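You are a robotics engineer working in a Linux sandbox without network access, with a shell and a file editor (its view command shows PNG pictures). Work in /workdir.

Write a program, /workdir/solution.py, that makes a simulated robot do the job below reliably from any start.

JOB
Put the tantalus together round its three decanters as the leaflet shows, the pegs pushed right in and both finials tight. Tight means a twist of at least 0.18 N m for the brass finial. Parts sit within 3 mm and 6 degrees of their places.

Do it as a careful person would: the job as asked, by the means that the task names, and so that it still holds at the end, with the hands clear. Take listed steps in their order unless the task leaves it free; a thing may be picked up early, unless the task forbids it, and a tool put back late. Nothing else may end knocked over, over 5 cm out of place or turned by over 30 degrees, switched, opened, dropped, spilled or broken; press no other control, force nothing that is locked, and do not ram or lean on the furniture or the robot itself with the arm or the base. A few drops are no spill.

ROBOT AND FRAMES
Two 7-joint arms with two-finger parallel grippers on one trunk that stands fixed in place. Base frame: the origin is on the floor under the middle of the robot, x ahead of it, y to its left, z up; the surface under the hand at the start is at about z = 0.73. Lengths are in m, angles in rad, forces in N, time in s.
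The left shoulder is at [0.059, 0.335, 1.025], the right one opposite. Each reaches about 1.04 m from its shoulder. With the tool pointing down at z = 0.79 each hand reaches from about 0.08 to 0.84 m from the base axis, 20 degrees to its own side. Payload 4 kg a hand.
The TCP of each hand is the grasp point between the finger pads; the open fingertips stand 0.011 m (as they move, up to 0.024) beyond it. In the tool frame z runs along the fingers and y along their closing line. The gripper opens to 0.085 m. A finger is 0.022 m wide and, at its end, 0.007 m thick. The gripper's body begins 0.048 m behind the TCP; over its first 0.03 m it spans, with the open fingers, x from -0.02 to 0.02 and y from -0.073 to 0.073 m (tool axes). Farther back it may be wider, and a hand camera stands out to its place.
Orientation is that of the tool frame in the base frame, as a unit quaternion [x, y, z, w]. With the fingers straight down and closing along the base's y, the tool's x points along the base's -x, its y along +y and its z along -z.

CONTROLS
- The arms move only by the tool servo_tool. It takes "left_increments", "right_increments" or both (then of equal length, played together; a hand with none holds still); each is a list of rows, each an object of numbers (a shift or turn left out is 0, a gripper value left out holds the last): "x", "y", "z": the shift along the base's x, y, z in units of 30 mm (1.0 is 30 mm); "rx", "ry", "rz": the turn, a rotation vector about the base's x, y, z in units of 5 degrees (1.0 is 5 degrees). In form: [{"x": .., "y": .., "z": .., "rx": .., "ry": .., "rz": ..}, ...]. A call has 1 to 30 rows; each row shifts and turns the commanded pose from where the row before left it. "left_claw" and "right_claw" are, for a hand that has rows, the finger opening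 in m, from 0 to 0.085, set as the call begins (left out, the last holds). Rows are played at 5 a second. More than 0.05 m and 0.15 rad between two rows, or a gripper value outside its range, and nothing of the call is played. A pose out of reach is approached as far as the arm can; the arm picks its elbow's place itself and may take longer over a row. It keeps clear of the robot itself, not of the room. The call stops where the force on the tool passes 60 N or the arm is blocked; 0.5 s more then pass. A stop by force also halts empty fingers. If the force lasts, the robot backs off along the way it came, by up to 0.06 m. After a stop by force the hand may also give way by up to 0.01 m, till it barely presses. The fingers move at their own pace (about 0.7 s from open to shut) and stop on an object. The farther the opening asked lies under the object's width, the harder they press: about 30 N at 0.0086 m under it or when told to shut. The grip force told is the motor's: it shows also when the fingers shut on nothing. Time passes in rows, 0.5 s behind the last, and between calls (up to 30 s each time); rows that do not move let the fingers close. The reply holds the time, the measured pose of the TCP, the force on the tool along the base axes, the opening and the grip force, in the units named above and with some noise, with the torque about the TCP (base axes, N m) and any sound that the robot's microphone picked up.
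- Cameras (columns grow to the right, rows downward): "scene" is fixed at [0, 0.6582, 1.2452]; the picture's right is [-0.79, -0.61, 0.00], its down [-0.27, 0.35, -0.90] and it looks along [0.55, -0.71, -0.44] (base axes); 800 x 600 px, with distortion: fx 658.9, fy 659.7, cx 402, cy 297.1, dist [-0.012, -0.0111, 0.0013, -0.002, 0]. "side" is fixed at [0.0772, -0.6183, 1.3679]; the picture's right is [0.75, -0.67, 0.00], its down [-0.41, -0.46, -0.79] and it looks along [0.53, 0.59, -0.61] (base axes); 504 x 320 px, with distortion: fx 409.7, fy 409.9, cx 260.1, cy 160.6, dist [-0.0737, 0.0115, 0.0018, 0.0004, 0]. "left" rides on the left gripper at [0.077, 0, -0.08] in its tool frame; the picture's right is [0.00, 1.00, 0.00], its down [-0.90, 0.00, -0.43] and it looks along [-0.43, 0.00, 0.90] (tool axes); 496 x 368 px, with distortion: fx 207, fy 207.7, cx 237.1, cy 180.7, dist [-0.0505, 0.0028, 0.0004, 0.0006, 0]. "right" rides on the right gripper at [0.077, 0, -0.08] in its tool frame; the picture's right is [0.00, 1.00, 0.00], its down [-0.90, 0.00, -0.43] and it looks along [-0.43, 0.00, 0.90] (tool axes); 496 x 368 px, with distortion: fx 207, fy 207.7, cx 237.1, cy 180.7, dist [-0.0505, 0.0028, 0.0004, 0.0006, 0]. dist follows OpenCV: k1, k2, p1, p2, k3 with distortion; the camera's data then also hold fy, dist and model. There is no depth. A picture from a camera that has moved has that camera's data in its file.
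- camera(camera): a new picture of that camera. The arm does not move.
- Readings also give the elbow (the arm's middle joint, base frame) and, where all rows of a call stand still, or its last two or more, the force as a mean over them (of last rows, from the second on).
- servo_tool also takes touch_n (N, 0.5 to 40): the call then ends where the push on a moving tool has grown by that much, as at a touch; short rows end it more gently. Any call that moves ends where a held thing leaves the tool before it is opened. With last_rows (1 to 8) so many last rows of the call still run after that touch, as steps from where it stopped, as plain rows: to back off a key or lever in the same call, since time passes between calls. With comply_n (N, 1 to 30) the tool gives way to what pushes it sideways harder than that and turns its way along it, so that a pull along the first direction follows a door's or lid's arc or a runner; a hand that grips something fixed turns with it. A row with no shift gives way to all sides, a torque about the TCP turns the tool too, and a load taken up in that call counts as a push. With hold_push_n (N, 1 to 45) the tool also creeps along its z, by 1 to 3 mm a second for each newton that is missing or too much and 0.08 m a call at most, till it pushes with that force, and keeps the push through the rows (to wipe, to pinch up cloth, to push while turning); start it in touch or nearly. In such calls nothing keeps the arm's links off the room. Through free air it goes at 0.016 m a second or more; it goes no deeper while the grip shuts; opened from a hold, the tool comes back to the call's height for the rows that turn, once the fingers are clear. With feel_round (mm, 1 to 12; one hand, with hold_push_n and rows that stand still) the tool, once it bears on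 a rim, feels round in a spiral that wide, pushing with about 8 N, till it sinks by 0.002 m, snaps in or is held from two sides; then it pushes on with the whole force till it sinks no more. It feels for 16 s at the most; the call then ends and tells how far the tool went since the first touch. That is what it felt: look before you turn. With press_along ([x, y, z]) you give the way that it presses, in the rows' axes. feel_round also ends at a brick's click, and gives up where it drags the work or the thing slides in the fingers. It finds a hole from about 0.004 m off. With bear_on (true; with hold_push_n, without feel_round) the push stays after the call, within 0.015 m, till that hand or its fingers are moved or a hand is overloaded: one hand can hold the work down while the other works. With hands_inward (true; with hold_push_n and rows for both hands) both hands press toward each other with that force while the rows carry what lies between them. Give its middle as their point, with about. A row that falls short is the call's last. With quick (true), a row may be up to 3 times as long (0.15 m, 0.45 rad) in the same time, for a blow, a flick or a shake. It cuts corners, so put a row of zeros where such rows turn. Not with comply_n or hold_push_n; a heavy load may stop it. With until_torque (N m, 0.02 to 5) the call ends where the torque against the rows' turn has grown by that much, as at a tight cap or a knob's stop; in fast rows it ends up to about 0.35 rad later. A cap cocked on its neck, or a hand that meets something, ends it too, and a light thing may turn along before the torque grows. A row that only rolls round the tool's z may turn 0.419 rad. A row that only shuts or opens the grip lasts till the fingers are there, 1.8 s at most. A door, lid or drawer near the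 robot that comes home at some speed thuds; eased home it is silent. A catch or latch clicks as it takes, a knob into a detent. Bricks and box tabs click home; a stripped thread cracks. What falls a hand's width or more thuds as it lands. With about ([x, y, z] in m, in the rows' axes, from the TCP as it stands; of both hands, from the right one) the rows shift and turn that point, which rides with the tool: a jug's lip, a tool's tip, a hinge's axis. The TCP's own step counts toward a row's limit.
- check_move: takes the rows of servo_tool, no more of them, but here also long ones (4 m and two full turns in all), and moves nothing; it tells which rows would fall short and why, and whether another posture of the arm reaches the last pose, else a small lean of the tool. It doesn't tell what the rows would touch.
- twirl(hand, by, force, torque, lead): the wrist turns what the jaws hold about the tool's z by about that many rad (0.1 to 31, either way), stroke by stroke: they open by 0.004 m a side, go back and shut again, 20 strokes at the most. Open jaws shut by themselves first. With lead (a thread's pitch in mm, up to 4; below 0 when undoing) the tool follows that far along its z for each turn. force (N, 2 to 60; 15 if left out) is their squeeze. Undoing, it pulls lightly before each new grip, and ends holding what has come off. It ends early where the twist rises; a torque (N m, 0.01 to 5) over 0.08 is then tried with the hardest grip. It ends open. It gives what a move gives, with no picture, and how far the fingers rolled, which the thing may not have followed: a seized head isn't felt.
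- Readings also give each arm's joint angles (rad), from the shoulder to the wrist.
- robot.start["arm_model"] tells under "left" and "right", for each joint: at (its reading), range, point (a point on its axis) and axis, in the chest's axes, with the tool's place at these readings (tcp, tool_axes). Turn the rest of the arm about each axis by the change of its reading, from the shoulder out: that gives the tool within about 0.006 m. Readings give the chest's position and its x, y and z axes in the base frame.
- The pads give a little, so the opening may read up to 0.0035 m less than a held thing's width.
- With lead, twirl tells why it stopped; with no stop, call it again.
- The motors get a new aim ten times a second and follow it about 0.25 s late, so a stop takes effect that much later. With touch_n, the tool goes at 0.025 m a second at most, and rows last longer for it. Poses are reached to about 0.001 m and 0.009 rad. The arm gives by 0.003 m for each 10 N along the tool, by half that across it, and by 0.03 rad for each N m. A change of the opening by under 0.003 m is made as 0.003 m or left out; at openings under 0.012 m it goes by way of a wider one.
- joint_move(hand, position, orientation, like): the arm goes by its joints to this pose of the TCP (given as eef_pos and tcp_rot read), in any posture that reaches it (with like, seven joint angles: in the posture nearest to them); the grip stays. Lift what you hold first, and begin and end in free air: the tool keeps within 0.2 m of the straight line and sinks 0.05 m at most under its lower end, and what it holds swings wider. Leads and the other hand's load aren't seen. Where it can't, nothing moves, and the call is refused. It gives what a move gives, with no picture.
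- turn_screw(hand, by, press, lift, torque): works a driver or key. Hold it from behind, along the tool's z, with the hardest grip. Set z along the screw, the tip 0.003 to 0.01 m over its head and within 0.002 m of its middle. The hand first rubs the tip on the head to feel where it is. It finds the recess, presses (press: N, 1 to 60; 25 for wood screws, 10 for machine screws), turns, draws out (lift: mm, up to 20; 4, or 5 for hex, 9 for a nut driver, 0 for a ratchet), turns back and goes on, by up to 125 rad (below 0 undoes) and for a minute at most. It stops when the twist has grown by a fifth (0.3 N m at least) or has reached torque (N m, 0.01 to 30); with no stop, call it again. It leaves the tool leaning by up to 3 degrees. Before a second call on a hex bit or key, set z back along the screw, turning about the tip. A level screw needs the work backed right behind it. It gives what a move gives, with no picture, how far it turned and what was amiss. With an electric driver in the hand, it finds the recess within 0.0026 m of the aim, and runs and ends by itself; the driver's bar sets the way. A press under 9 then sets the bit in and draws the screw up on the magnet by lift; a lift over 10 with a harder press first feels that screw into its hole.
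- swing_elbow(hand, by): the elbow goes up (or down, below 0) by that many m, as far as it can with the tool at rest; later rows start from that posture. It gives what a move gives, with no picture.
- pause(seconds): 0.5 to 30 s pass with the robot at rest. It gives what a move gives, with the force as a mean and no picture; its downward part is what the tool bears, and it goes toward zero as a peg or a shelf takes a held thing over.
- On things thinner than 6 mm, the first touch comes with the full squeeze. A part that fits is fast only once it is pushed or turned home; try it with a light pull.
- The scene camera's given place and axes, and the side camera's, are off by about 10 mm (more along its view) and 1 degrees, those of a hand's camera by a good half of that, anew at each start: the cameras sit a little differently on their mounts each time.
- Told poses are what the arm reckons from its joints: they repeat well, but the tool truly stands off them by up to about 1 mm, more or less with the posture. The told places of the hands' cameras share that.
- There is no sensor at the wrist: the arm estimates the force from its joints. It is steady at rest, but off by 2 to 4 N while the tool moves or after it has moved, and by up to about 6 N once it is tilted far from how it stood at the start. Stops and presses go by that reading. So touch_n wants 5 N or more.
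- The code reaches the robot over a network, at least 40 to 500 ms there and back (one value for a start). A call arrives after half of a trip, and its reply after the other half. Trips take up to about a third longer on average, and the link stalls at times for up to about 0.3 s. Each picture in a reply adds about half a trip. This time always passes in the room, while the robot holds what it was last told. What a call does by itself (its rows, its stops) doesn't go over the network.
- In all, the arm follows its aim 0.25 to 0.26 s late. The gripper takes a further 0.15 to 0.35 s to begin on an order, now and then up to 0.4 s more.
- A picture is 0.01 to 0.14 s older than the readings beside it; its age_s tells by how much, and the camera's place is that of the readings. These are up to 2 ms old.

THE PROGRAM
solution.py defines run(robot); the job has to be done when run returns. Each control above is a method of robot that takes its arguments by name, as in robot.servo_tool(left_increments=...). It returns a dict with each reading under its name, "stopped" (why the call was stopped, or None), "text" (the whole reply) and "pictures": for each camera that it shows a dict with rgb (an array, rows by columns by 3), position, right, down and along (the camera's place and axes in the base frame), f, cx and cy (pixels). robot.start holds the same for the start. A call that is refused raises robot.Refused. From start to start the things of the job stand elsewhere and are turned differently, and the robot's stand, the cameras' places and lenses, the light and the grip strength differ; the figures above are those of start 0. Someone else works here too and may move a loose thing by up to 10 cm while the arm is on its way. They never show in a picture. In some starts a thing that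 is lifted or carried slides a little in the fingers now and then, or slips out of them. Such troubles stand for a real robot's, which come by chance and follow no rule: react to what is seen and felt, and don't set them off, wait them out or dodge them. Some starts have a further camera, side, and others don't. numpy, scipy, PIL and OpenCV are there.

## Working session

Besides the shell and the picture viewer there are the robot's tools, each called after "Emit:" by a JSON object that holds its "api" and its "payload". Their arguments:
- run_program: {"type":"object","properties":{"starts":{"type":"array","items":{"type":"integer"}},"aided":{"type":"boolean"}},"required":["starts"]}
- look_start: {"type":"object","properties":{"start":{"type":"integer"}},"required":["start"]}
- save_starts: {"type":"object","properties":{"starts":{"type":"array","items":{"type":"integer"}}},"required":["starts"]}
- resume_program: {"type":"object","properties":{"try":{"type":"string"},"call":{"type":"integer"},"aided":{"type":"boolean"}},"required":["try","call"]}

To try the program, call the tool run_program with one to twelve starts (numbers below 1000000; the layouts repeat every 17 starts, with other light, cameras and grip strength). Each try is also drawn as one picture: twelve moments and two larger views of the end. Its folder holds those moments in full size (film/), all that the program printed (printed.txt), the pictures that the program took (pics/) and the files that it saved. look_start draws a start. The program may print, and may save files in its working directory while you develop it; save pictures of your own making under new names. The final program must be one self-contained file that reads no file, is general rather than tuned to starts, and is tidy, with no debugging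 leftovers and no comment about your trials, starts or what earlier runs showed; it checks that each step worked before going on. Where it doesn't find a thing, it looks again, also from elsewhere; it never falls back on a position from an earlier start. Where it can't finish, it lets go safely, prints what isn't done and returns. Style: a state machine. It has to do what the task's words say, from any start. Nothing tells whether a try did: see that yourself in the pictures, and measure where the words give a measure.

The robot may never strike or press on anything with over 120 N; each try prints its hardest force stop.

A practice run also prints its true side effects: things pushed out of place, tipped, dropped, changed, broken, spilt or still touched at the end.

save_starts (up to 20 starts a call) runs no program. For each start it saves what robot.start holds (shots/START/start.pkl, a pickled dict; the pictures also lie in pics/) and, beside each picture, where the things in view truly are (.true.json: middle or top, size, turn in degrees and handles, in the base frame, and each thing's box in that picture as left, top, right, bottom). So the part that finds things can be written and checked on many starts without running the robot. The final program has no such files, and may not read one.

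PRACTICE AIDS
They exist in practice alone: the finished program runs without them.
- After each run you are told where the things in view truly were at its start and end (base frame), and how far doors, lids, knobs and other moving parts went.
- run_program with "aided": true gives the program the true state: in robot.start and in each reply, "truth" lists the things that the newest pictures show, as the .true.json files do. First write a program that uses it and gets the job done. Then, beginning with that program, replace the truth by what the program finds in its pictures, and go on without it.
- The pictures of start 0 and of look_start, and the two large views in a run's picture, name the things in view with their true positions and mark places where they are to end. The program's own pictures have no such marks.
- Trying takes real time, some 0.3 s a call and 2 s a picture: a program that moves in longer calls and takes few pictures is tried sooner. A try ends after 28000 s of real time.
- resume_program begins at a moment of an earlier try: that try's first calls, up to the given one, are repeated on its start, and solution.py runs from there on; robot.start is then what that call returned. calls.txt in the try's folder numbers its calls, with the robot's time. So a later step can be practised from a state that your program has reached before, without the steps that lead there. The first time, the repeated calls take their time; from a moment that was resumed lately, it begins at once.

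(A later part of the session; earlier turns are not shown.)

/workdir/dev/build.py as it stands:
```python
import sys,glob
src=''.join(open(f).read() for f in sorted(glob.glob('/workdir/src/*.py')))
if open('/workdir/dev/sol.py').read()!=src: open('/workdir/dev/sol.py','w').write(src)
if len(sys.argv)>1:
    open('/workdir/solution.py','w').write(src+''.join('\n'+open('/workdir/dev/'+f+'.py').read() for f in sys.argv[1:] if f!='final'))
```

```bash
cd /workdir && python3 dev/build.py hook && cp -r src backup/src_029 && cat src/h_job.py
```

```text
# ---------------------------------------------------------------- the job

TWIST, THREAD_PITCH = 0.25, 1 * MM
MOST_SETBACKS, MOST_ROUNDS = 12, 70


class Job(Worker):
    """The state machine: each state does one piece of work and names the state that follows."""

    def __init__(self, robot):
        super().__init__(robot)
        self.steps, self.plinth_placed = leaflet(self.world), False
        self.slots = list(itertools.chain(*self.steps.values()))
        self.rounds, self.setbacks = Counter(), Counter()

    def run(self):
        state = "survey"
        while state != "end":
            self.rounds[state] += 1
            try:
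                state = getattr(self, state)()
            except Setback as setback:
                print(f"{state}: {setback}")
                stage = sum(len(self.open_slots(step)) for step in self.steps)
                self.setbacks[stage] += 1
                if isinstance(setback, Blocked) or self.setbacks[stage] % 3 == 0:
                    self.world.plinth.sure = False
                state = "recover" if self.setbacks[stage] <= MOST_SETBACKS else "give_up"
            if self.rounds[state] > MOST_ROUNDS:
                state = "give_up"

    # ---- states

    def survey(self):
        """Look over the table, first from high up and then closer, and find what is not known."""
        world, first = self.world, self.rounds["survey"] == 1
        views = [view for arm in self.arms.values() for view in self.look_over(arm, self.rounds["survey"] - 1)]
        volume = Volume(views)
        world.note_table(*volume.table_top())
        mounts = [arm.mount for arm in self.arms.values()] if world.plinth.pose is None else []
        self.find_plinth(views, volume, mounts)
        self.verify(views)
        lost = world.lost(world.parts)
        world.search([part for part in lost if part.shape in (LEAFLET, BAR, POST, DECANTER)], views, volume)
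        if first or world.lost(lost):
            for hand in HANDS[::-1]:
                views += self.look_round(world.plinth.centre - 0.04 * X, 0.13, [hand])
            world.put(world.plinth, world.refit(world.plinth, world.plinth.pose, views, 6, mounts=mounts)[0])
            self.verify(views)
            world.peg_rest.sure &= all(peg.pose is not None for peg in world.pegs)
            world.search(world.lost(world.parts), views, Volume(views))
        for part in lost:
            if part.sure and part in world.pieces and not (first and self.lies_as_usual(part)):
                world.reorient(part, self.look_round(part.centre, 0.08) or views)
        world.table |= cv2.dilate(footprints(world.around(*world.fixtures)), np.ones((11, 11)))
        if world.lost(world.pieces):
            raise Setback("not found: " + ", ".join(part.name for part in world.lost(world.pieces)))
        for slot in self.unseen(views):
            self.find_stray(slot, views, volume)
        return "review" if all(part.sure for part in world.fixtures) or self.rounds["survey"] > 2 else "survey"

    def review(self):
        """Look from all sides at what was being fitted; if it is not in its slot, it is lost."""
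        for slot in self.slots:
            if (part := slot.part) and not slot.done and all(host.done for host in slot.hosts):
                part.sure = self.measure(slot, self.look_closely(part)) < abs(slot.depth)
                part.slot = slot if part.sure else None
        return "seek"

    def seek(self):
        """Look for a lost part round the place where it was last."""
        world = self.world
        for part in world.lost(world.pieces)[:1]:
            views = self.look_round(np.r_[part.centre[:2], TABLE], 0.24 if part.shape is POST else 0.18)
            self.verify(views)
            world.search([part], views, Volume(views), area_round(part.centre, 0.2))
            if part.sure:
                world.reorient(part, self.look_round(part.centre, 0.08) or views)
            return "seek" if part.sure and part.snags % 3 != 2 else "survey"
        return "make_room"

    def make_room(self):
        """Take the bar from behind the plinth, where the work will shut it off.

        If there is no room for it, that waits until the posts have left the table.
        """
        world = self.world
        if not self.open_slots("pegs"):
            self.keep_free = []
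            return "posts"
        self.keep_free = [Part("room to work", WORK_ROOM, pose=work_pose(world, self.steps))]
        if gaps(BAR.spheres(), world.bar.pose, self.keep_free) > 0:
            return "posts"
        if world.bar.snags > 1 and self.open_slots("posts"):
            return "posts"
        self.bring(world.bar)
        return "make_room"

    def posts(self):
        if self.stand_in_place("posts"):
            return "make_room"
        return "pegs" if self.plinth_placed else "move_plinth"

    def move_plinth(self):
        """Slide the plinth to where nothing fixed is before the peg holes."""
        world, plinth = self.world, self.world.plinth
        goal = work_pose(world, self.steps) if self.open_slots("pegs") else plinth.pose
        self.plinth_placed = stride(between(plinth.pose, goal)) < MM
        if self.plinth_placed:
            return "pegs"
        self.keep_free[0].pose = goal
        if self.clear_away(PLINTH_BERTH, np.array(straight(plinth.pose, goal, 6))):
            return "move_plinth"
        arm, tool = self.approach(plinth.pose @ WEB_GRIPS, WEB + SLACK, [plinth])
        if not arm:
            raise Setback("the hands don't get at the plinth")
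        hold, arm.way_back = inv(plinth.pose) @ tool, arm.pose
        self.spot(plinth, [self.see(arm)], 10 * MM)
        self.settle(arm, backed(plinth.pose @ hold))
        self.creep(arm, plinth.pose @ hold, "plinth")
        self.set_claw(arm, 0)
        try:
            self.slide(arm, goal @ hold, 4 * MM, touch_n=15)
        finally:
            world.put(plinth, at_rest(PLINTH, arm.pose @ inv(hold)))
        self.let_go(arm)
        self.spot(plinth, [self.see(arm)])
        return "move_plinth"

    def pegs(self):
        """Push a peg right in, with the other hand behind the plinth."""
        world, plinth = self.world, self.world.plinth
        for slot in self.open_slots("pegs")[:1]:
            peg = self.part_for(slot)
            options = teams(slot, plinth.pose, world.around(plinth, peg))
            if not options:
                return self.clear_lane(slot, peg)
            pushers = {pusher for _, pusher, _ in options}
            if slot.part:
                arm, _ = self.approach((peg.pose @ PUSHER)[None], 40 * MM, [peg], pushers)
                if not arm:
                    raise Setback("the hands don't get at the peg")
            else:
                arm = self.fetch(slot, pushers)
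            if arm:
                self.locate(slot, [self.see(arm)])
                stay, options = self.other(arm), teams(slot, plinth.pose, world.around(plinth, peg), 1.5 * MM)
                self.back_up(stay, [tool for _, pusher, tool in options if pusher == arm.hand])
                if arm.load:
                    self.feed(arm, stay, slot)
                slot.done = self.drive_home(arm, stay, slot)
                self.slide(stay, shift(10 * MM * plinth.pose[:3, 1]) @ stay.pose)
                self.withdraw(stay)
                if not slot.done:
                    raise Setback("the peg is not right in")
            return "pegs"
        self.keep_free = []
        return "decanters"

    def decanters(self):
        return "decanters" if self.stand_in_place("decanters") else "stoppers"

    def stoppers(self):
        """Push a stopper into its decanter: in the fingers and then, if need be, with their tips."""
        for slot in self.open_slots("stoppers")[:1]:
            if slot.part:
                self.press_on_top(slot)
            elif arm := self.fetch(slot):
                self.insert(arm, slot)
                self.let_go(arm)
                self.inspect(slot, arm)
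            return "stoppers"
        return "bar"

    def bar(self):
        return "bar" if self.stand_in_place("bar") else "finials"

    def finials(self):
        """Start a finial on its stud, or twirl one that is started until it is tight."""
        for slot in self.open_slots("finials")[:1]:
            if slot.part:
                self.tighten(slot)
            elif arm := self.fetch(slot):
                self.insert(arm, slot)
                arm.load, arm.way_back = None, backed(arm.pose)
                self.screw_down(arm, slot, 4.0)
                self.withdraw(arm)
                self.inspect(slot, arm)
            return "finials"
        return "check"

    def check(self):
        """Look the whole over: a peg that has worked out gets a push, a missing part a search."""
        world = self.world
        if self.rounds["check"] == 1:
            views = self.look_round(world.plinth.centre + 0.1 * Z, 0.2)
            for slot in self.steps["pegs"]:
                near = world.best_views(slot.part, slot.part.pose, views)
                slot.done = len(near) < 2 or not 2.5 * MM < self.measure(slot, near) < np.inf
            if self.unseen(views):
                return "survey"
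        return "make_room" if any(map(self.open_slots, self.steps)) else "finish"

    def recover(self):
        """Get both hands free and empty, so that the work can go on from what is there."""
        arms = sorted(self.arms.values(), key=lambda arm: arm.load is not None)
        for arm in arms:
            if arm.load and arm.load.slot:
                arm.load, arm.way_back = None, backed(arm.pose)
            if not arm.load and 4 * MM < arm.width:
                self.set_claw(arm, arm.width + 6 * MM)
        inside = {arm: straight(arm.pose, arm.way_back, 12) for arm in arms if arm.way_back is not None}
        for arm in inside:
            arm.way_back = None
        self.world.plinth.sure &= len(inside) < 2
        if inside:
            self.play(inside)
        for arm in arms:
            if arm.load:
                self.put_anywhere(arm)
            self.park(arm)
        known = self.world.plinth.sure and all(part.pose is not None for part in self.world.pieces)
        return "review" if known else "survey"

    def give_up(self):
        """Let go safely, as far as that can be done, and tell what is left."""
        try:
            self.recover()
        except Setback as setback:
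            print(f"giving up: {setback}")
            for arm in self.arms.values():
                self.set_down_here(arm)
        left = [f"{len(slots)} of the {step}" for step in self.steps if (slots := self.open_slots(step))]
        print("Not done: " + ", ".join(left) if left else "All parts are in, but could not be checked.")
        return "end"

    def finish(self):
        for arm in self.arms.values():
            self.park(arm)
        print("The tantalus is together.")
        return "end"

    # ---- pieces of work

    def open_slots(self, step):
        """The slots of a step that are still to do: the begun ones, then those with the nearest parts."""
        def farness(slot):
            return min((part.centre[0] for part in slot.parts if part.sure), default=0) - bool(slot.part)

        return sorted((slot for slot in self.steps[step] if not slot.done), key=farness)

    def find_plinth(self, views, volume, mounts):
        """Find the plinth; the first time, that also shows how the cameras sit on the hands."""
        world, plinth = self.world, self.world.plinth
        poses = volume.candidates(plinth, PLINTH.rests[0], FLOOR.reshape(-1, 3), 1)
        for pose in ([] if mounts else [plinth.pose]) + poses:
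            pose, quality = world.refit(plinth, PLINTH.like(pose, turn(-Z * np.pi / 2)), views, 12, mounts=mounts)
            if quality > 0.55:
                return world.put(plinth, pose)
        for mount in mounts:
            mount[:] = UPRIGHT
        raise Setback("the plinth is not found")

    def verify(self, views):
        """Bring the places of the loose parts up to date; those that are gone become unsure."""
        for part in self.world.loose():
            near = self.world.best_views(part, part.pose, views)
            if len(near) > 1:
                part.pose, quality = self.world.refit(part, part.pose, near, 6)
                part.sure = quality > FOUND

    def unseen(self, views):
        """The slots that are done, but that don't show their parts in the views."""
        def shows(part):
            near = self.world.best_views(part, part.pose, views)
            return not near or self.world.refit(part, part.pose, near, 3, doubt(SEATED, part.pose))[1] > 0.45

        return [slot for slot in self.slots if slot.done and not shows(slot.part)]

    def find_stray(self, slot, views, volume):
        """Open a slot again if its part is found lying elsewhere; what was on it is then in doubt."""
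        part = slot.part
        stray = Part(part.name, part.shape, part.colour)
        self.world.search([stray], views, volume, area_round(part.centre, 0.4))
        if (stray.sure and self.world.reorient(stray, self.look_closely(stray)) > 0.55
                and slot in self.unseen(self.look_closely(part))):
            print(f"the {part.name} has come out of its place")
            part.pose, part.slot, slot.done = stray.pose, None, False
            for rider in self.slots:
                if rider.part and slot in rider.hosts:
                    rider.done = rider.part.sure = False

    @staticmethod
    def lies_as_usual(part):
        usual = IN_GROOVE if part.shape is PEG else part.shape.rests[0]
        return abs(part.pose[2, 2] - usual[2, 2]) < 0.1 and abs(part.pose[2, 3] - TABLE - usual[2, 3]) < 4 * MM

    def part_for(self, slot):
        """The part that is in a slot, or else the handiest of those that may go there."""
        place = slot.place(self.world.plinth.pose)[:3, 3]
        return slot.part or min((part for part in slot.parts if not part.slot),
                                key=lambda part: (part.snags, norm(part.centre - place)))

    def fetch(self, slot, hands=HANDS):
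        """Do the next move toward filling a slot; gives the arm if it holds the part before it.

        A tight-fitting part that is found in the slot already is not pulled out again.
        """
        part, home = self.part_for(slot), slot.place(self.world.plinth.pose)
        local = inv(home) @ part.pose
        out = local[2, 3] * np.sign(slot.depth)
        if slot.short and norm(local[:2, 3]) < 4 * MM and local[2, 2] > 0.99 and out < abs(slot.depth):
            part.slot, slot.out = slot, out
            return None
        part.dropped_in = [] if part.shape is PEG else [shift(Z * slot.short) @ slot.pose]
        stop_short = home[:3, 2] * min(slot.short, 0)
        return self.bring(part, Goal(shift(stop_short) @ home, slot.way_out(home) - stop_short, hands))

    def stand_in_place(self, step):
        """Work on the next part of a step that only has to be set in; tells whether there is one."""
        for slot in self.open_slots(step)[:1]:
            if not slot.part and (arm := self.fetch(slot)):
                self.insert(arm, slot)
                slot.out = 0
                self.let_go(arm)
                self.inspect(slot, arm)
            if part := slot.part:
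                slot.done = slot.out < 4 * MM
                if not slot.done:
                    part.slot = None
                    raise Setback(f"the {part.name} does not sit right")
                part.pose[2, 3] -= slot.out
            return True
        return False

    def clear_lane(self, slot, peg):
        """Move a loose part that keeps the hands from a peg hole, or else the plinth."""
        world, pose = self.world, self.world.plinth.pose
        options = teams(slot, pose, world.around(world.plinth, peg, *world.loose()))
        if not options:
            return "move_plinth"
        home, backstop = pose @ slot.pose, shift(10 * MM * pose[:3, 1]) @ options[0][2]
        lane = shift(np.outer((0, 0.5, 1), slot.way_out(home))) @ home @ PUSHER
        behind = np.array([options[0][2], backstop, backed(backstop, HOVER / 2), backed(backstop)])
        if not (self.clear_away(ROUND_A_PEG, lane, [peg]) or self.clear_away(SHUT, behind, [peg])):
            raise Setback("the way to the peg hole can't be cleared")
        return "pegs"

    def press_on_top(self, slot):
        """Press a stopper down with the shut fingertips, until these feel it to be home."""
        part, home = slot.part, slot.place(self.world.plinth.pose)
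        top = apply(home, Z * (STOPPER.high[2] + tip_reach(0)))[0]
        tools = shift(top + Z * (slot.out + 6 * MM)) @ STOPPER.spins @ DOWN
        arm, tool = self.approach(tools, 0, [part], hover=22 * MM)
        if not arm:
            raise Setback(f"the hands don't get at the {part.name}")
        arm.way_back = arm.pose
        self.slide(arm, tool, 5 * MM, touch_n=7)
        for limit in (22, 34, 48):
            _, force = self.push(arm, -Z, arm.pose[2, 3] - top[2] + 6 * MM, limit)
            slot.out = arm.pose[2, 3] - top[2]
            if slot.out < 1.5 * MM:
                break
        self.withdraw(arm)
        if force < limit:
            raise Setback(f"the {part.name} is not felt in its place")
        self.world.put(part, shift(Z * slot.out) @ home)
        slot.done = slot.out < 3 * MM
        if not slot.done:
            raise Setback(f"the {part.name} does not go right down")

    def screw_down(self, arm, slot, by):
        """Twirl the finial between the fingers by an angle; tells whether it got tight."""
        reply = self.call("twirl", hand=arm.hand, by=by, torque=TWIST, lead=THREAD_PITCH / MM)
        slot.out = max(0, slot.out - THREAD_PITCH * reply.get("fingers rolled", 0) / (2 * np.pi))
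        if reply["stopped"] and "torque asked" not in reply["stopped"]:
            raise Setback(reply["stopped"])
        return bool(reply["stopped"])

    def tighten(self, slot):
        """Grip a finial afresh over its stud and twirl it until the twist is reached."""
        part, grip = slot.part, min(HOLDS[FINIAL], key=lambda hold: hold.cost)
        arm, tool = self.approach(shift(part.pose[:3, 3]) @ FINIAL.spins @ grip.pose, grip.width + SLACK, [part])
        if not arm:
            raise Setback("the hands don't get at the finial")
        tool[:3, 3] = part.pose[:3, 3] + grip.pose[:3, 3]
        arm.way_back = backed(tool)
        self.settle(arm, arm.way_back)
        self.creep(arm, tool, part.name)
        self.settle(arm, tool)
        tight = any(self.screw_down(arm, slot, 12.0) for _ in range(5))
        self.let_go(arm)
        slot.done = (tight and slot.out < 2.5 * MM) or (self.inspect(slot, arm) < 4.5 * MM and tight)
        if not slot.done:
            raise Setback("the finial is not tight")

    def set_down_here(self, arm):
        """As a last resort, lower the load onto whatever is under it and leave it there."""
        try:
            if arm.load:
                self.lower(arm, shift(Z * -headroom(arm.spheres(), arm.pose)) @ arm.pose)
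                self.let_go(arm)
        except Setback as setback:
            print(f"giving up: {setback}")


def run(robot):
    Job(robot).run()
```

Emit:
{"api": "run_program", "payload": {"starts": [60,63,64,65,66,67], "aided": true}}

```text
start 60: the program ran to its end; ended at 2172 s after 1131 calls; force stops 0; side effects: none; picture: runs/029_start60/film.png
truly, at the start (base frame, m): tantalus plinth middle [0.538, -0.01, 0.747], turned -90.0 degrees; green decanter middle [0.714, 0.243, 0.797], turned -171.0 degrees; green stopper middle [0.416, 0.09, 0.756], turned 40.0 degrees; red decanter middle [0.59, 0.303, 0.797], turned -100.0 degrees; red stopper middle [0.443, 0.173, 0.756], turned -148.0 degrees; blue decanter middle [0.561, 0.212, 0.797], turned 22.0 degrees; blue stopper middle [0.441, 0.263, 0.756], turned -29.0 degrees; locking bar middle [0.65, -0.002, 0.759], turned -89.0 degrees; end post middle [0.532, -0.21, 0.753], turned 90.0 degrees; brass peg middle [0.385, 0.018, 0.746], turned 90.0 degrees; end post middle [0.551, -0.306, 0.753], turned 76.0 degrees; brass peg middle [0.385, -0.038, 0.746], turned 90.0 degrees; brass finial middle [0.355, -0.118, 0.743], turned 67.0 degrees; brass finial middle [0.412, -0.327, 0.743], turned 119.0 degrees; tantalus leaflet middle [0.836, -0.049, 0.863], turned -81.0 degrees
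truly, at the end (base frame, m): tantalus plinth middle [0.558, 0.014, 0.747], turned -91.0 degrees; green decanter middle [0.56, 0.085, 0.817], turned -172.0 degrees; green stopper middle [0.56, 0.085, 0.893], turned 39.0 degrees; red decanter middle [0.559, 0.014, 0.817], turned -101.0 degrees; red stopper middle [0.559, 0.014, 0.893], turned -161.0 degrees; blue decanter middle [0.557, -0.056, 0.817], turned 20.0 degrees; blue stopper middle [0.557, -0.056, 0.893], turned -30.0 degrees; locking bar middle [0.559, 0.014, 0.952], turned -91.0 degrees; end post middle [0.56, 0.142, 0.842], turned 89.0 degrees; brass peg middle [0.54, 0.142, 0.749], turned 89.0 degrees; end post middle [0.556, -0.113, 0.842], turned 88.0 degrees; brass peg middle [0.536, -0.113, 0.749], turned 88.0 degrees; brass finial middle [0.56, 0.142, 0.95], turned 50.0 degrees; brass finial middle [0.556, -0.113, 0.95], turned 100.0 degrees; top end middle [0.503, 0.765, 0.752], turned -90.0 degrees
make_room: the fingers did not get the bar
pegs: the red stopper slipped out of the fingers
The tantalus is together.
time 2172 calls 1131 cpu 98 mem 219

start 63: the program ran to its end; ended at 1973 s after 1044 calls; force stops 0; side effects: none; picture: runs/029_start63/film.png
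truly, at the start (base frame, m): tantalus plinth middle [0.493, -0.076, 0.747], turned -86.0 degrees; green decanter middle [0.637, 0.141, 0.797], turned -142.0 degrees; green stopper middle [0.299, -0.232, 0.756], turned -119.0 degrees; red decanter middle [0.401, 0.139, 0.797], turned 143.0 degrees; red stopper middle [0.394, -0.001, 0.756], turned -23.0 degrees; blue decanter middle [0.49, 0.169, 0.797], turned 94.0 degrees; blue stopper middle [0.269, 0.053, 0.756], turned -100.0 degrees; locking bar middle [0.593, -0.11, 0.759], turned -90.0 degrees; end post middle [0.495, -0.328, 0.753], turned 100.0 degrees; brass peg middle [0.335, -0.082, 0.746], turned 90.0 degrees; end post middle [0.492, -0.423, 0.753], turned 72.0 degrees; brass peg middle [0.335, -0.138, 0.746], turned 90.0 degrees; brass finial middle [0.365, -0.213, 0.743], turned 98.0 degrees; brass finial middle [0.303, -0.455, 0.743], turned 99.0 degrees; tantalus leaflet middle [0.769, -0.169, 0.863], turned -80.0 degrees
truly, at the end (base frame, m): tantalus plinth middle [0.505, -0.079, 0.747], turned -94.0 degrees; green decanter middle [0.51, -0.007, 0.817], turned -147.0 degrees; green stopper middle [0.51, -0.007, 0.893], turned -124.0 degrees; red decanter middle [0.507, -0.079, 0.817], turned 138.0 degrees; red stopper middle [0.507, -0.079, 0.893], turned -28.0 degrees; blue decanter middle [0.501, -0.152, 0.817], turned 89.0 degrees; blue stopper middle [0.501, -0.152, 0.893], turned -31.0 degrees; locking bar middle [0.506, -0.08, 0.952], turned -94.0 degrees; end post middle [0.514, 0.049, 0.842], turned 85.0 degrees; brass peg middle [0.494, 0.05, 0.749], turned 85.0 degrees; end post middle [0.496, -0.207, 0.842], turned 85.0 degrees; brass peg middle [0.476, -0.205, 0.749], turned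 85.0 degrees; brass finial middle [0.514, 0.049, 0.95], turned 75.0 degrees; brass finial middle [0.496, -0.207, 0.95], turned 78.0 degrees; top end middle [0.453, 0.665, 0.752], turned -90.0 degrees
The tantalus is together.
time 1973 calls 1044 cpu 75 mem 244

start 64: the program ran to its end; ended at 1893 s after 1042 calls; force stops 0; side effects: none; picture: runs/029_start64/film.png
truly, at the start (base frame, m): tantalus plinth middle [0.623, 0.055, 0.747], turned -88.0 degrees; green decanter middle [0.754, 0.239, 0.797], turned -171.0 degrees; green stopper middle [0.528, -0.063, 0.756], turned 129.0 degrees; red decanter middle [0.548, 0.285, 0.797], turned 86.0 degrees; red stopper middle [0.552, 0.371, 0.756], turned 119.0 degrees; blue decanter middle [0.652, 0.321, 0.797], turned -42.0 degrees; blue stopper middle [0.524, 0.141, 0.756], turned 97.0 degrees; locking bar middle [0.765, 0.042, 0.759], turned -91.0 degrees; end post middle [0.711, -0.155, 0.753], turned 78.0 degrees; brass peg middle [0.485, 0.068, 0.746], turned 90.0 degrees; end post middle [0.625, -0.269, 0.753], turned 86.0 degrees; brass peg middle [0.485, 0.012, 0.746], turned 90.0 degrees; brass finial middle [0.56, -0.191, 0.743], turned 83.0 degrees; brass finial middle [0.432, -0.139, 0.743], turned 135.0 degrees
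truly, at the end (base frame, m): tantalus plinth middle [0.596, 0.017, 0.747], turned -90.0 degrees; green decanter middle [0.596, 0.089, 0.817], turned -171.0 degrees; green stopper middle [0.596, 0.089, 0.893], turned 129.0 degrees; red decanter middle [0.595, 0.017, 0.817], turned 86.0 degrees; red stopper middle [0.595, 0.017, 0.893], turned 119.0 degrees; blue decanter middle [0.596, -0.055, 0.817], turned -43.0 degrees; blue stopper middle [0.596, -0.055, 0.893], turned 97.0 degrees; locking bar middle [0.596, 0.016, 0.952], turned 90.0 degrees; end post middle [0.595, 0.145, 0.842], turned 89.0 degrees; brass peg middle [0.575, 0.145, 0.749], turned 90.0 degrees; end post middle [0.596, -0.111, 0.842], turned 89.0 degrees; brass peg middle [0.576, -0.111, 0.749], turned 89.0 degrees; brass finial middle [0.595, 0.145, 0.95], turned 67.0 degrees; brass finial middle [0.596, -0.111, 0.95], turned 118.0 degrees
The tantalus is together.
time 1893 calls 1042 cpu 81 mem 237

start 65: the program ran to its end; ended at 1992 s after 961 calls; force stops 0; side effects: none; picture: runs/029_start65/film.png
truly, at the start (base frame, m): tantalus plinth middle [0.568, 0.033, 0.747], turned -90.0 degrees; green decanter middle [0.656, 0.328, 0.797], turned 51.0 degrees; green stopper middle [0.422, 0.109, 0.756], turned 30.0 degrees; red decanter middle [0.474, 0.252, 0.797], turned -118.0 degrees; red stopper middle [0.439, 0.177, 0.756], turned -4.0 degrees; blue decanter middle [0.529, 0.355, 0.797], turned -37.0 degrees; blue stopper middle [0.554, 0.267, 0.756], turned -116.0 degrees; locking bar middle [0.663, 0.102, 0.759], turned 94.0 degrees; end post middle [0.529, -0.163, 0.753], turned 95.0 degrees; brass peg middle [0.385, 0.068, 0.746], turned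 90.0 degrees; end post middle [0.617, -0.244, 0.753], turned 100.0 degrees; brass peg middle [0.385, 0.012, 0.746], turned 90.0 degrees; brass finial middle [0.391, -0.08, 0.743], turned 101.0 degrees; brass finial middle [0.433, -0.243, 0.743], turned 109.0 degrees; tantalus leaflet middle [0.848, -0.044, 0.863], turned -93.0 degrees
truly, at the end (base frame, m): tantalus plinth middle [0.568, 0.053, 0.747], turned -87.0 degrees; green decanter middle [0.565, 0.123, 0.817], turned 54.0 degrees; green stopper middle [0.565, 0.123, 0.893], turned 32.0 degrees; red decanter middle [0.569, 0.053, 0.817], turned -118.0 degrees; red stopper middle [0.569, 0.054, 0.893], turned -4.0 degrees; blue decanter middle [0.573, -0.02, 0.817], turned -35.0 degrees; blue stopper middle [0.573, -0.02, 0.893], turned -112.0 degrees; locking bar middle [0.569, 0.053, 0.952], turned -87.0 degrees; end post middle [0.562, 0.181, 0.842], turned 92.0 degrees; brass peg middle [0.542, 0.18, 0.749], turned 92.0 degrees; end post middle [0.574, -0.075, 0.842], turned 92.0 degrees; brass peg middle [0.554, -0.076, 0.749], turned 92.0 degrees; brass finial middle [0.562, 0.181, 0.95], turned 88.0 degrees; brass finial middle [0.574, -0.075, 0.95], turned 94.0 degrees
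The tantalus is together.
time 1992 calls 961 cpu 76 mem 234

start 66: the program ran to its end; ended at 1930 s after 1062 calls; force stops 0; side effects: none; picture: runs/029_start66/film.png
truly, at the start (base frame, m): tantalus plinth middle [0.597, -0.144, 0.747], turned -92.0 degrees; green decanter middle [0.782, 0.098, 0.797], turned -168.0 degrees; green stopper middle [0.613, 0.087, 0.756], turned 59.0 degrees; red decanter middle [0.493, 0.061, 0.797], turned 91.0 degrees; red stopper middle [0.469, 0.158, 0.756], turned 43.0 degrees; blue decanter middle [0.691, 0.122, 0.797], turned 114.0 degrees; blue stopper middle [0.572, 0.15, 0.756], turned 78.0 degrees; locking bar middle [0.713, -0.175, 0.759], turned -91.0 degrees; end post middle [0.578, -0.377, 0.753], turned 81.0 degrees; brass peg middle [0.435, -0.132, 0.746], turned 90.0 degrees; end post middle [0.677, -0.483, 0.753], turned 114.0 degrees; brass peg middle [0.435, -0.188, 0.746], turned 90.0 degrees; brass finial middle [0.413, -0.249, 0.743], turned 71.0 degrees; brass finial middle [0.485, -0.275, 0.743], turned 16.0 degrees
truly, at the end (base frame, m): tantalus plinth middle [0.59, -0.151, 0.747], turned -98.0 degrees; green decanter middle [0.602, -0.08, 0.817], turned -176.0 degrees; green stopper middle [0.602, -0.08, 0.893], turned 68.0 degrees; red decanter middle [0.59, -0.152, 0.817], turned 83.0 degrees; red stopper middle [0.59, -0.152, 0.893], turned 51.0 degrees; blue decanter middle [0.58, -0.222, 0.817], turned 120.0 degrees; blue stopper middle [0.58, -0.222, 0.893], turned 85.0 degrees; locking bar middle [0.591, -0.151, 0.952], turned -98.0 degrees; end post middle [0.608, -0.025, 0.842], turned 81.0 degrees; brass peg middle [0.589, -0.022, 0.749], turned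 82.0 degrees; end post middle [0.572, -0.278, 0.842], turned 81.0 degrees; brass peg middle [0.552, -0.275, 0.749], turned 81.0 degrees; brass finial middle [0.608, -0.025, 0.95], turned 30.0 degrees; brass finial middle [0.572, -0.278, 0.95], turned -19.0 degrees; top end middle [0.553, 0.615, 0.752], turned -90.0 degrees
decanters: there is no clear path for the right hand
The tantalus is together.
time 1930 calls 1062 cpu 81 mem 238

start 67: the program ran to its end; ended at 2332 s after 1039 calls; force stops 0; side effects: none; picture: runs/029_start67/film.png
truly, at the start (base frame, m): tantalus plinth middle [0.615, -0.058, 0.747], turned -91.0 degrees; green decanter middle [0.854, 0.224, 0.797], turned -128.0 degrees; green stopper middle [0.788, 0.132, 0.756], turned -148.0 degrees; red decanter middle [0.556, 0.18, 0.797], turned 83.0 degrees; red stopper middle [0.759, 0.208, 0.756], turned -39.0 degrees; blue decanter middle [0.668, 0.166, 0.797], turned -124.0 degrees; blue stopper middle [0.448, 0.024, 0.756], turned -30.0 degrees; locking bar middle [0.772, -0.065, 0.759], turned -78.0 degrees; end post middle [0.561, -0.248, 0.753], turned 92.0 degrees; brass peg middle [0.485, -0.032, 0.746], turned 90.0 degrees; end post middle [0.733, -0.366, 0.753], turned 112.0 degrees; brass peg middle [0.485, -0.088, 0.746], turned 90.0 degrees; brass finial middle [0.441, -0.173, 0.743], turned 28.0 degrees; brass finial middle [0.431, -0.335, 0.743], turned 48.0 degrees
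truly, at the end (base frame, m): tantalus plinth middle [0.589, -0.091, 0.747], turned -90.0 degrees; green decanter middle [0.589, -0.018, 0.817], turned -129.0 degrees; green stopper middle [0.589, -0.018, 0.893], turned 155.0 degrees; red decanter middle [0.589, -0.092, 0.817], turned 83.0 degrees; red stopper middle [0.589, -0.092, 0.893], turned -39.0 degrees; blue decanter middle [0.587, -0.163, 0.817], turned -124.0 degrees; blue stopper middle [0.587, -0.163, 0.893], turned -25.0 degrees; locking bar middle [0.589, -0.09, 0.952], turned 90.0 degrees; end post middle [0.589, 0.037, 0.842], turned 89.0 degrees; brass peg middle [0.569, 0.037, 0.749], turned 89.0 degrees; end post middle [0.588, -0.219, 0.842], turned 89.0 degrees; brass peg middle [0.568, -0.219, 0.749], turned 89.0 degrees; brass finial middle [0.589, 0.037, 0.95], turned 7.0 degrees; brass finial middle [0.588, -0.219, 0.95], turned 28.0 degrees; top end middle [0.603, 0.715, 0.752], turned -90.0 degrees
bar: the bar is not where it was
The tantalus is together.
time 2332 calls 1039 cpu 81 mem 237
```

```bash
cd /workdir && cat src/a_geometry.py
```

```text
"""Put the tantalus together round its three decanters.

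The hand cameras find the parts by their colours and shapes, a planner picks grips and
clear paths, and a state machine works through the steps of the leaflet.
"""
import copy
import functools
import itertools
from collections import Counter, namedtuple

import cv2
import numpy as np
from scipy.linalg import block_diag
from scipy.spatial.transform import Rotation

MM, DEG = 0.001, np.pi / 180
TABLE = 0.73
X, Y, Z = np.eye(3)
HANDS = ("left", "right")
OUTWARD = {"left": 1, "right": -1}


class Setback(Exception):
    """A step did not go as it should; the message tells how."""


class Blocked(Setback):
    """An arm did not get on."""


# ---------------------------------------------------------------- frames

def turn(vector):
    """The 4x4 rotation, or stack of them, for a rotation vector."""
    vector = np.asarray(vector, float)
    T = np.tile(np.eye(4), vector.shape[:-1] + (1, 1))
    T.reshape(-1, 4, 4)[:, :3, :3] = Rotation.from_rotvec(vector.reshape(-1, 3)).as_matrix()
    return T


def shift(vector):
    """The 4x4 translation, or stack of them, for a vector."""
    vector = np.asarray(vector, float)
    T = np.tile(np.eye(4), vector.shape[:-1] + (1, 1))
    T[..., :3, 3] = vector
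    return T


def moved(T, motion):
    """A pose shifted by motion[:3] and turned by motion[3:] about its own origin."""
    result = turn(motion[3:]) @ T
    result[:3, 3] = T[:3, 3] + motion[:3]
    return result


def between(A, B):
    """The shift and the turn that lead from pose A to pose B."""
    return np.r_[B[:3, 3] - A[:3, 3], Rotation.from_matrix(B[:3, :3] @ A[:3, :3].T).as_rotvec()]


def apply(T, points):
    """Points carried by a pose, or by each pose of a stack."""
    return points @ np.swapaxes(T[..., :3, :3], -1, -2) + T[..., None, :3, 3]


def unit(vector):
    return vector / (np.linalg.norm(vector, axis=-1, keepdims=True) + 1e-12)


def grid(*axes):
    return np.stack(np.meshgrid(*axes, indexing="ij"), -1).reshape(-1, len(axes))


inv, norm = np.linalg.inv, np.linalg.norm
UPRIGHT, DOWN = np.eye(4), turn(Y * np.pi)


# ---------------------------------------------------------------- shapes
# An edge sample is a point, its tangent and the normals of the two faces that meet there.
# A solid is a box (centre, half sizes) whose upright corners are rounded by a radius.

def line(a, b, face, other, pitch=6 * MM):
    count = int(np.clip(norm(b - a) / pitch, 2, 24))
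    along = np.linspace(0, 1, 2 * count + 1)[1::2, None]
    return np.c_[a + along * (b - a), np.tile(np.r_[unit(b - a), face, other], (count, 1))]


def block_edges(centre, half):
    edges = []
    for i, a, b in itertools.product(range(3), (1, -1), (1, -1)):
        along, one, two = np.roll(np.eye(3), -i, 0) * [[0.92], [a], [b]]
        middle = centre + half * (one + two)
        edges.append(line(middle - half * along, middle + half * along, one, two))
    return np.vstack(edges)


def rounded(edges, radii, eye):
    """Edge samples moved to where they show to an eye once the edges are rounded."""
    out = edges[:, 6:9] + edges[:, 9:12]
    axes = edges[:, :3] - radii * out
    grazing = unit(np.cross(edges[:, 3:6], eye - axes))
    side = (grazing * out).sum(1, keepdims=True)
    normals = np.where(abs(side) > 1, grazing * np.sign(side), unit(out))
    return np.c_[axes + radii * normals, edges[:, 3:]]


def window(centre, u, v):
    """The rim of a rectangle of half sides u and v in a face whose normal is u x v."""
    centre, u, v = (np.array(a, float) * MM for a in (centre, u, v))
    face = unit(np.cross(u, v))
    return np.vstack([line(centre + a - 0.85 * b, centre + a + 0.85 * b, face, face)
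                      for a, b in ((u, v), (-u, v), (v, u), (-v, u))])


def ring(centre, radius, face=Z):
    """A level circle that shows from the side of the given face."""
    angles = np.linspace(0, 2 * np.pi, int(np.clip(radius * 1.2, 10, 24)), endpoint=False)
    out = np.c_[np.cos(angles), np.sin(angles), 0 * angles]
    faces = np.tile(face, (len(out), 2))
    return np.c_[(np.array(centre) + radius * out) * MM, np.cross(Z, out), faces]


def carried(T, edges):
    turned = edges.reshape(-1, 4, 3) @ T[:3, :3].T
    turned[:, 0] += T[:3, 3]
    return turned.reshape(-1, 12)


def hoops(T, heights, radii, count):
    """Points on circles round the z axis of a pose."""
    angles = np.linspace(0, 2 * np.pi, count, endpoint=False)
    return apply(T, np.vstack([np.c_[r * np.cos(angles), r * np.sin(angles), z + 0 * angles]
                               for z, r in zip(heights, radii)]))


def outline(clouds, eye):
    """The common outline, as seen from eye, of convex bodies that are given by their points."""
    ahead = unit(np.vstack(clouds).mean(0) - eye)
    across = unit(np.cross(ahead, (0.36, 0.48, 0.8)))
    sheet = np.c_[across, np.cross(ahead, across)]
    pieces, walls = [], []
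    for points in clouds:
        flat = (points - eye) @ sheet / ((points - eye) @ ahead)[:, None]
        hull = cv2.convexHull((flat * 1000).astype(np.float32), returnPoints=False)[:, 0]
        corners, middle = points[np.r_[hull, hull[0]]], points.mean(0)
        steps = np.diff(corners, axis=0)
        out = unit(np.cross(steps, corners[1:] - eye))
        out *= np.sign(out @ (eye - middle))[:, None]
        seen = np.r_[0, np.cumsum(norm(np.diff(unit(corners - eye), axis=0), axis=1))]
        count = int(np.clip(seen[-1] * norm(middle - eye) / (3 * MM), 20, 60))
        at = np.linspace(0, seen[-1], count, endpoint=False)
        k = np.searchsorted(seen, at, "right") - 1
        P = corners[k] + steps[k] * ((at - seen[k]) / (seen[k + 1] - seen[k]))[:, None]
        back = unit(eye - P)
        pieces.append(np.c_[P, np.cross(back, out[k]), unit(out[k] + back), unit(out[k] - back)])
        walls.append(out)
    for i, j in itertools.permutations(range(len(clouds)), 2):
        pieces[i] = pieces[i][((pieces[i][:, :3] - eye) @ walls[j].T).max(1) > 0.3 * MM]
    return np.vstack(pieces)


def solid_distance(points, solids):
    """Signed distances from points (..., 3) to solids (n, 7) in the same frame."""
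    q = np.abs(points[..., None, :] - solids[:, :3]) - solids[:, 3:6]
    qx, qy = q[..., 0] + solids[:, 6], q[..., 1] + solids[:, 6]
    side = (np.hypot(np.maximum(qx, 0), np.maximum(qy, 0))
            + np.minimum(np.maximum(qx, qy), 0) - solids[:, 6])
    end = q[..., 2]
    return np.hypot(np.maximum(side, 0), np.maximum(end, 0)) + np.minimum(np.maximum(side, end), 0)


class Shape:
    """A part's form in mm: blocks (centre, size), convex turned pieces and marks on faces.

    holes (x, y, radius, height of the floor) are sunk into the first block, and the edges
    of the last are rounded by fillet. rests lists how the part can lie on a level top,
    as turns from upright: first the usual way, then one that will do for a stop.
    """

    def __init__(self, blocks=(), turned=(), marks=(), holes=(), fillet=0, rests=((0, 0, 0),)):
        self.round, self.holes = not blocks, np.reshape(holes, (-1, 4)) * MM
        marks = [*marks, *(ring((x, y, blocks[0][1][2]), radius) for x, y, radius, _ in holes)]
        self.blocks = [(np.array(c) * MM, np.array(size) * MM / 2) for c, size in blocks]
        self.turned = [(T, np.array(profile) * MM) for T, profile in turned]
        self.clouds = [hoops(T, *profile.T, 48) for T, profile in self.turned]
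        edges = [np.zeros((0, 12)), *marks, *(block_edges(*block) for block in self.blocks)]
        self.fixed_edges = np.vstack(edges)
        self.fillets = np.zeros((len(self.fixed_edges), 1))
        self.fillets[-len(edges[-1]):] = fillet * MM
        solids = [np.r_[centre, half, 0] for centre, half in self.blocks]
        for T, profile in self.turned:
            for (z0, r0), (z1, r1) in zip(profile, profile[1:]):
                slices = max(1, round(abs(r1 - r0) / (4 * MM)))
                for at in (np.arange(slices) + 0.5) / slices:
                    r = r0 + at * (r1 - r0)
                    half = np.abs(T[:3, :3] @ (r, r, (z1 - z0) / slices / 2))
                    centre = T[:3, 3] + T[:3, 2] * (z0 + at * (z1 - z0))
                    solids.append(np.r_[centre, half, r * round(abs(T[2, 2]))])
        self.solids = np.array(solids)
        self.low = (self.solids[:, :3] - self.solids[:, 3:6]).min(0)
        self.high = (self.solids[:, :3] + self.solids[:, 3:6]).max(0)
        self.middle, self.half = (self.low + self.high) / 2, (self.high - self.low) / 2
        self.skin = self.skin_points()
        self.spins = turn(np.outer(np.arange(0, 360, 15 if self.round else 180) * DEG, Z))
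        self.rests = [turn(np.array(vector) * DEG) for vector in rests]
        for T in self.rests:
            T[:3, 3] = -T[:3, :3] @ self.middle
            T[2, 3] -= apply(T, self.skin)[:, 2].min()

    def skin_points(self):
        points = [block_edges(*block)[::2, :3] for block in self.blocks]
        points += [centre + half * grid(*[(-1, 1)] * 3) for centre, half in self.blocks]
        for T, profile in self.turned:
            heights = np.union1d(profile[:, 0], np.arange(*profile[[0, -1], 0], 20 * MM))
            points.append(hoops(T, heights, np.interp(heights, *profile.T), 8))
        return np.vstack(points)

    def distance(self, points):
        gap = solid_distance(points, self.solids).min(-1)
        for x, y, radius, floor in self.holes:
            inside = radius - np.hypot(points[..., 0] - x, points[..., 1] - y)
            gap = np.maximum(gap, np.minimum(inside, points[..., 2] - floor))
        return gap

    @functools.cache
    def probes(self, colour):
        """Points that show the part's colour, and points close by that should not."""
        points = np.random.default_rng(0).uniform(self.low - 0.015, self.high + 0.015, (20000, 3))
        gap = self.distance(points)
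        for x, y, radius, _ in self.holes:
            gap[norm(points[:, :2] - (x, y), axis=1) < radius] = 9 * MM
        inside = points[gap < -min(3 * MM, self.half.min() / 4)]
        around = points[abs(gap - 9 * MM) < 4 * MM]
        if colour == "seam":
            inside = self.fixed_edges[self.fixed_edges[:, 2] > self.high[2] - MM, :3]
            around = np.vstack([inside * (0.6, 0.3, 1), inside * (1.5, 1.25, 1)])
        if colour == "paper":
            inside = grid([0], np.linspace(-0.2, 0.2, 41), (0.008, 0.018, 0.04))
            around = np.vstack([inside[::3] - (0.012, 0, 0.012), grid([0], (-0.22, 0.22), [0.01] * 10)])
        return inside[:160], around[:200]

    def like(self, pose, model):
        """A pose spun about the part's axis, as far as that changes nothing, to be like another."""
        R = pose[:3, :3].T @ model[:3, :3]
        angle = np.arctan2(R[1, 0] - R[0, 1], R[0, 0] + R[1, 1])
        return pose @ turn(Z * (angle if self.round else np.pi * round(angle / np.pi)))

    def spheres(self, frame=UPRIGHT, radius=0.0):
        """The skin as spheres, in a frame that is given in the part's own."""
        return np.c_[apply(inv(frame), self.skin), np.full(len(self.skin), radius)]

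    def edges(self, eye):
        """The edge samples for an eye at the given place in the part's frame."""
        edges = rounded(self.fixed_edges, self.fillets, eye)
        return np.vstack([edges, outline(self.clouds, eye)]) if self.clouds else edges


PLINTH_TOP, PLINTH_FRONT, POCKET_FLOOR, POCKET_PITCH = 34 * MM, 47.5 * MM, 20 * MM, 72 * MM
POST_SPAN, PEG_HEIGHT, PEG_HEAD, PEG_LENGTH = 128 * MM, 19.5 * MM, 16 * MM, 88 * MM
TENON, POST_TOP, STUD_TOP, BAR_THICK = 27 * MM, 186 * MM, 211 * MM, 13.5 * MM
NECK_TOP, PLUG = 134 * MM, 17 * MM

PLINTH = Shape(
    blocks=[((0, 0, 16.85), (303.6, 94.7, 33.7))],
    holes=[(x, 0, 30.5, 20) for x in (-72, 0, 72)],
    marks=[*(window((x, 0, 33.7), (9.9, 0, 0), (0, 18.9, 0)) for x in (-128, 128)),
           *(window((x, -47.4, 19.5), (3.9, 0, 0), (0, 0, 3.9)) for x in (-128, 128)),
           window((0, -47.4, 17.5), (45, 0, 0), (0, 0, 8))])
POST = Shape(
    blocks=[((0, 0, 13.7), (17.6, 36.2, 26.6)), ((0, 0, 106.5), (26, 46, 159))],
    turned=[(UPRIGHT, [(186, 2.9), (210.5, 2.9)])],
    marks=[window((0, y, 12.5), (3.9, 0, 0), (0, 0, -3.9 * np.sign(y))) for y in (-18, 18)],
    fillet=2.8, rests=[(90, 0, 0), (0, 90, 0)])
BAR = Shape(
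    blocks=[((0, 0, 6.75), (292, 37.5, 13.5))],
    turned=[(shift(Z * 49.7 * MM) @ turn(Y * np.pi / 2), [(-34, 5.8), (34, 5.8)]),
            *((shift(X * x * MM), [(13.5, 5.8), (40, 5.8)]) for x in (-45, 45))],
    holes=[(x, 0, 4, -4) for x in (-128, 128)],
    rests=[(0, 0, 0), (90, 0, 0), (109, 0, 0)])
PEG = Shape(
    turned=[(UPRIGHT, [(0, 6.4), (1.2, 7.6), (14.8, 7.6)]),
            (UPRIGHT, [(14.8, 3.45), (84, 3.45), (87.7, 2)])],
    rests=[(0, 93.6, 0)])
PEG_PAIR = Shape(turned=[(shift(Y * y * MM), profile / MM) for y in (0, 56) for _, profile in PEG.turned])
DECANTER = Shape(
    turned=[(UPRIGHT, [(0, 28), (3, 28.8), (83, 28.8), (107, 14.4)]),
            (UPRIGHT, [(107, 14.4), (134, 14.4)])],
    marks=[ring((0, 0, 134), 10.5)],
    rests=[(0, 0, 0), (0, 90, 0)])
STOPPER = Shape(
    turned=[(UPRIGHT, [(0, 7.8), (18, 9.1)]), (UPRIGHT, [(18, 12.5), (21, 12.5)]),
            (UPRIGHT, [(22, 5), (32, 14.5), (43.5, 14.5), (52, 7.8)])],
    rests=[(0, 0, 0), (0, 80, 0), (0, 115, 0), (0, 180, 0)])
FINIAL = Shape(
    turned=[(UPRIGHT, [(0, 7), (6.2, 7)]), (UPRIGHT, [(6.2, 13), (16.4, 13), (19, 10.7)]),
            (UPRIGHT, [(19, 8), (26, 3)])],
    marks=[ring((0, 0, 19), 8)],
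    rests=[(0, 0, 0), (0, 90, 0), (0, 139, 0), (0, 180, 0)])
PEG_REST = Shape(blocks=[((0, 0, 8.9), (59.4, 99.4, 17.8))],
                 marks=[window((0, y, 17.8), (29.7, 0, 0), (0, 3.5, 0)) for y in (-28, 28)])
RACK = Shape(blocks=[((0, 0, 12.8), (49.5, 169.5, 25.6))],
             holes=[(0, y, 10, 15) for y in (-55, 0, 55)])
LEAFLET = Shape(blocks=[((0, 0, 163), (4, 420, 326))], rests=[(0, 36, 0)])
LAMPS = Shape(blocks=[((520, -870, 470), (330, 360, 340))])
HAND = Shape(
    blocks=[((0, 0, -8), (24, 70, 64)), ((0, 0, -65), (44, 146, 70)), ((70, 0, -125), (60, 90, 90))],
    turned=[(UPRIGHT, [(-360, 50), (-90, 50)])])


class Part:
    """A thing on the table: its pose is in the base frame, None as long as it is not found.

    dropped_in lists the poses, on the plinth, that it takes if it falls into the slot it is bound for.
    """

    def __init__(self, name, shape, colour=None, pose=None):
        self.name, self.shape, self.colour, self.pose = name, shape, colour, pose
        self.sure, self.slot = False, None
        self.tried, self.snags, self.dropped_in = Counter(), 0, []

    @property
    def centre(self):
        return apply(self.pose, self.shape.middle)[0]


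def tip_reach(width):
    """How far the fingertips stand beyond the TCP: they swing forward as the jaws shut."""
    return min(np.sqrt(0.05715 ** 2 - (width / 2 - 0.0049) ** 2) - 0.032, 0.0243)


@functools.lru_cache(64)
def hand_spheres(width):
    """The hand at an opening as spheres (x, y, z, radius) in the tool frame."""
    w, tip = width / MM / 2, tip_reach(width) / MM
    elbow = -63 - 24 * width / 0.085
    finger = [(x, w + 3.6, tip - s, 3.8) for x in (-7.2, 0, 7.2) for s in (3.8, 11, 19, 27, 34)]
    finger += [(x, w + y, tip - s, r) for x in (-6, 6)
               for y, s, r in ((7.5, 24, 5), (10, 33, 7), (15, 42, 8), (24, 51, 9))]
    for at in (0.25, 0.5, 0.75, 1):
        finger += [(x, (w + 25) * (1 - at) + 60 * at, (tip - 51) * (1 - at) + elbow * at, 12)
                   for x in (-5, 5)]
    for at in (0.05, 0.35, 0.65):
        finger += [(x, (w + 8) * (1 - at) + 13 * at, (tip - 45) * (1 - at) - 77 * at, 7)
                   for x in (-13, 13)]
    side = finger + [(14, 13, -57, 8), (-14, 13, -57, 8), (0, 18, -69, 21), (0, 42, -82, 21),
                     (82, 9, -95, 19), (-41, 9, -94, 17), (-41, 9, -108, 17), (58, 28, -149, 20)]
    body = [(0, 0, -z, 42) for z in (118, 145, 175, 205)] + [(0, 0, -z, 52) for z in (255, 310)]
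    body += [(52, 0, -112, 12), (60, 0, -149, 20)]
    return np.array(side + [(x, -y, z, r) for x, y, z, r in side] + body) * MM
```

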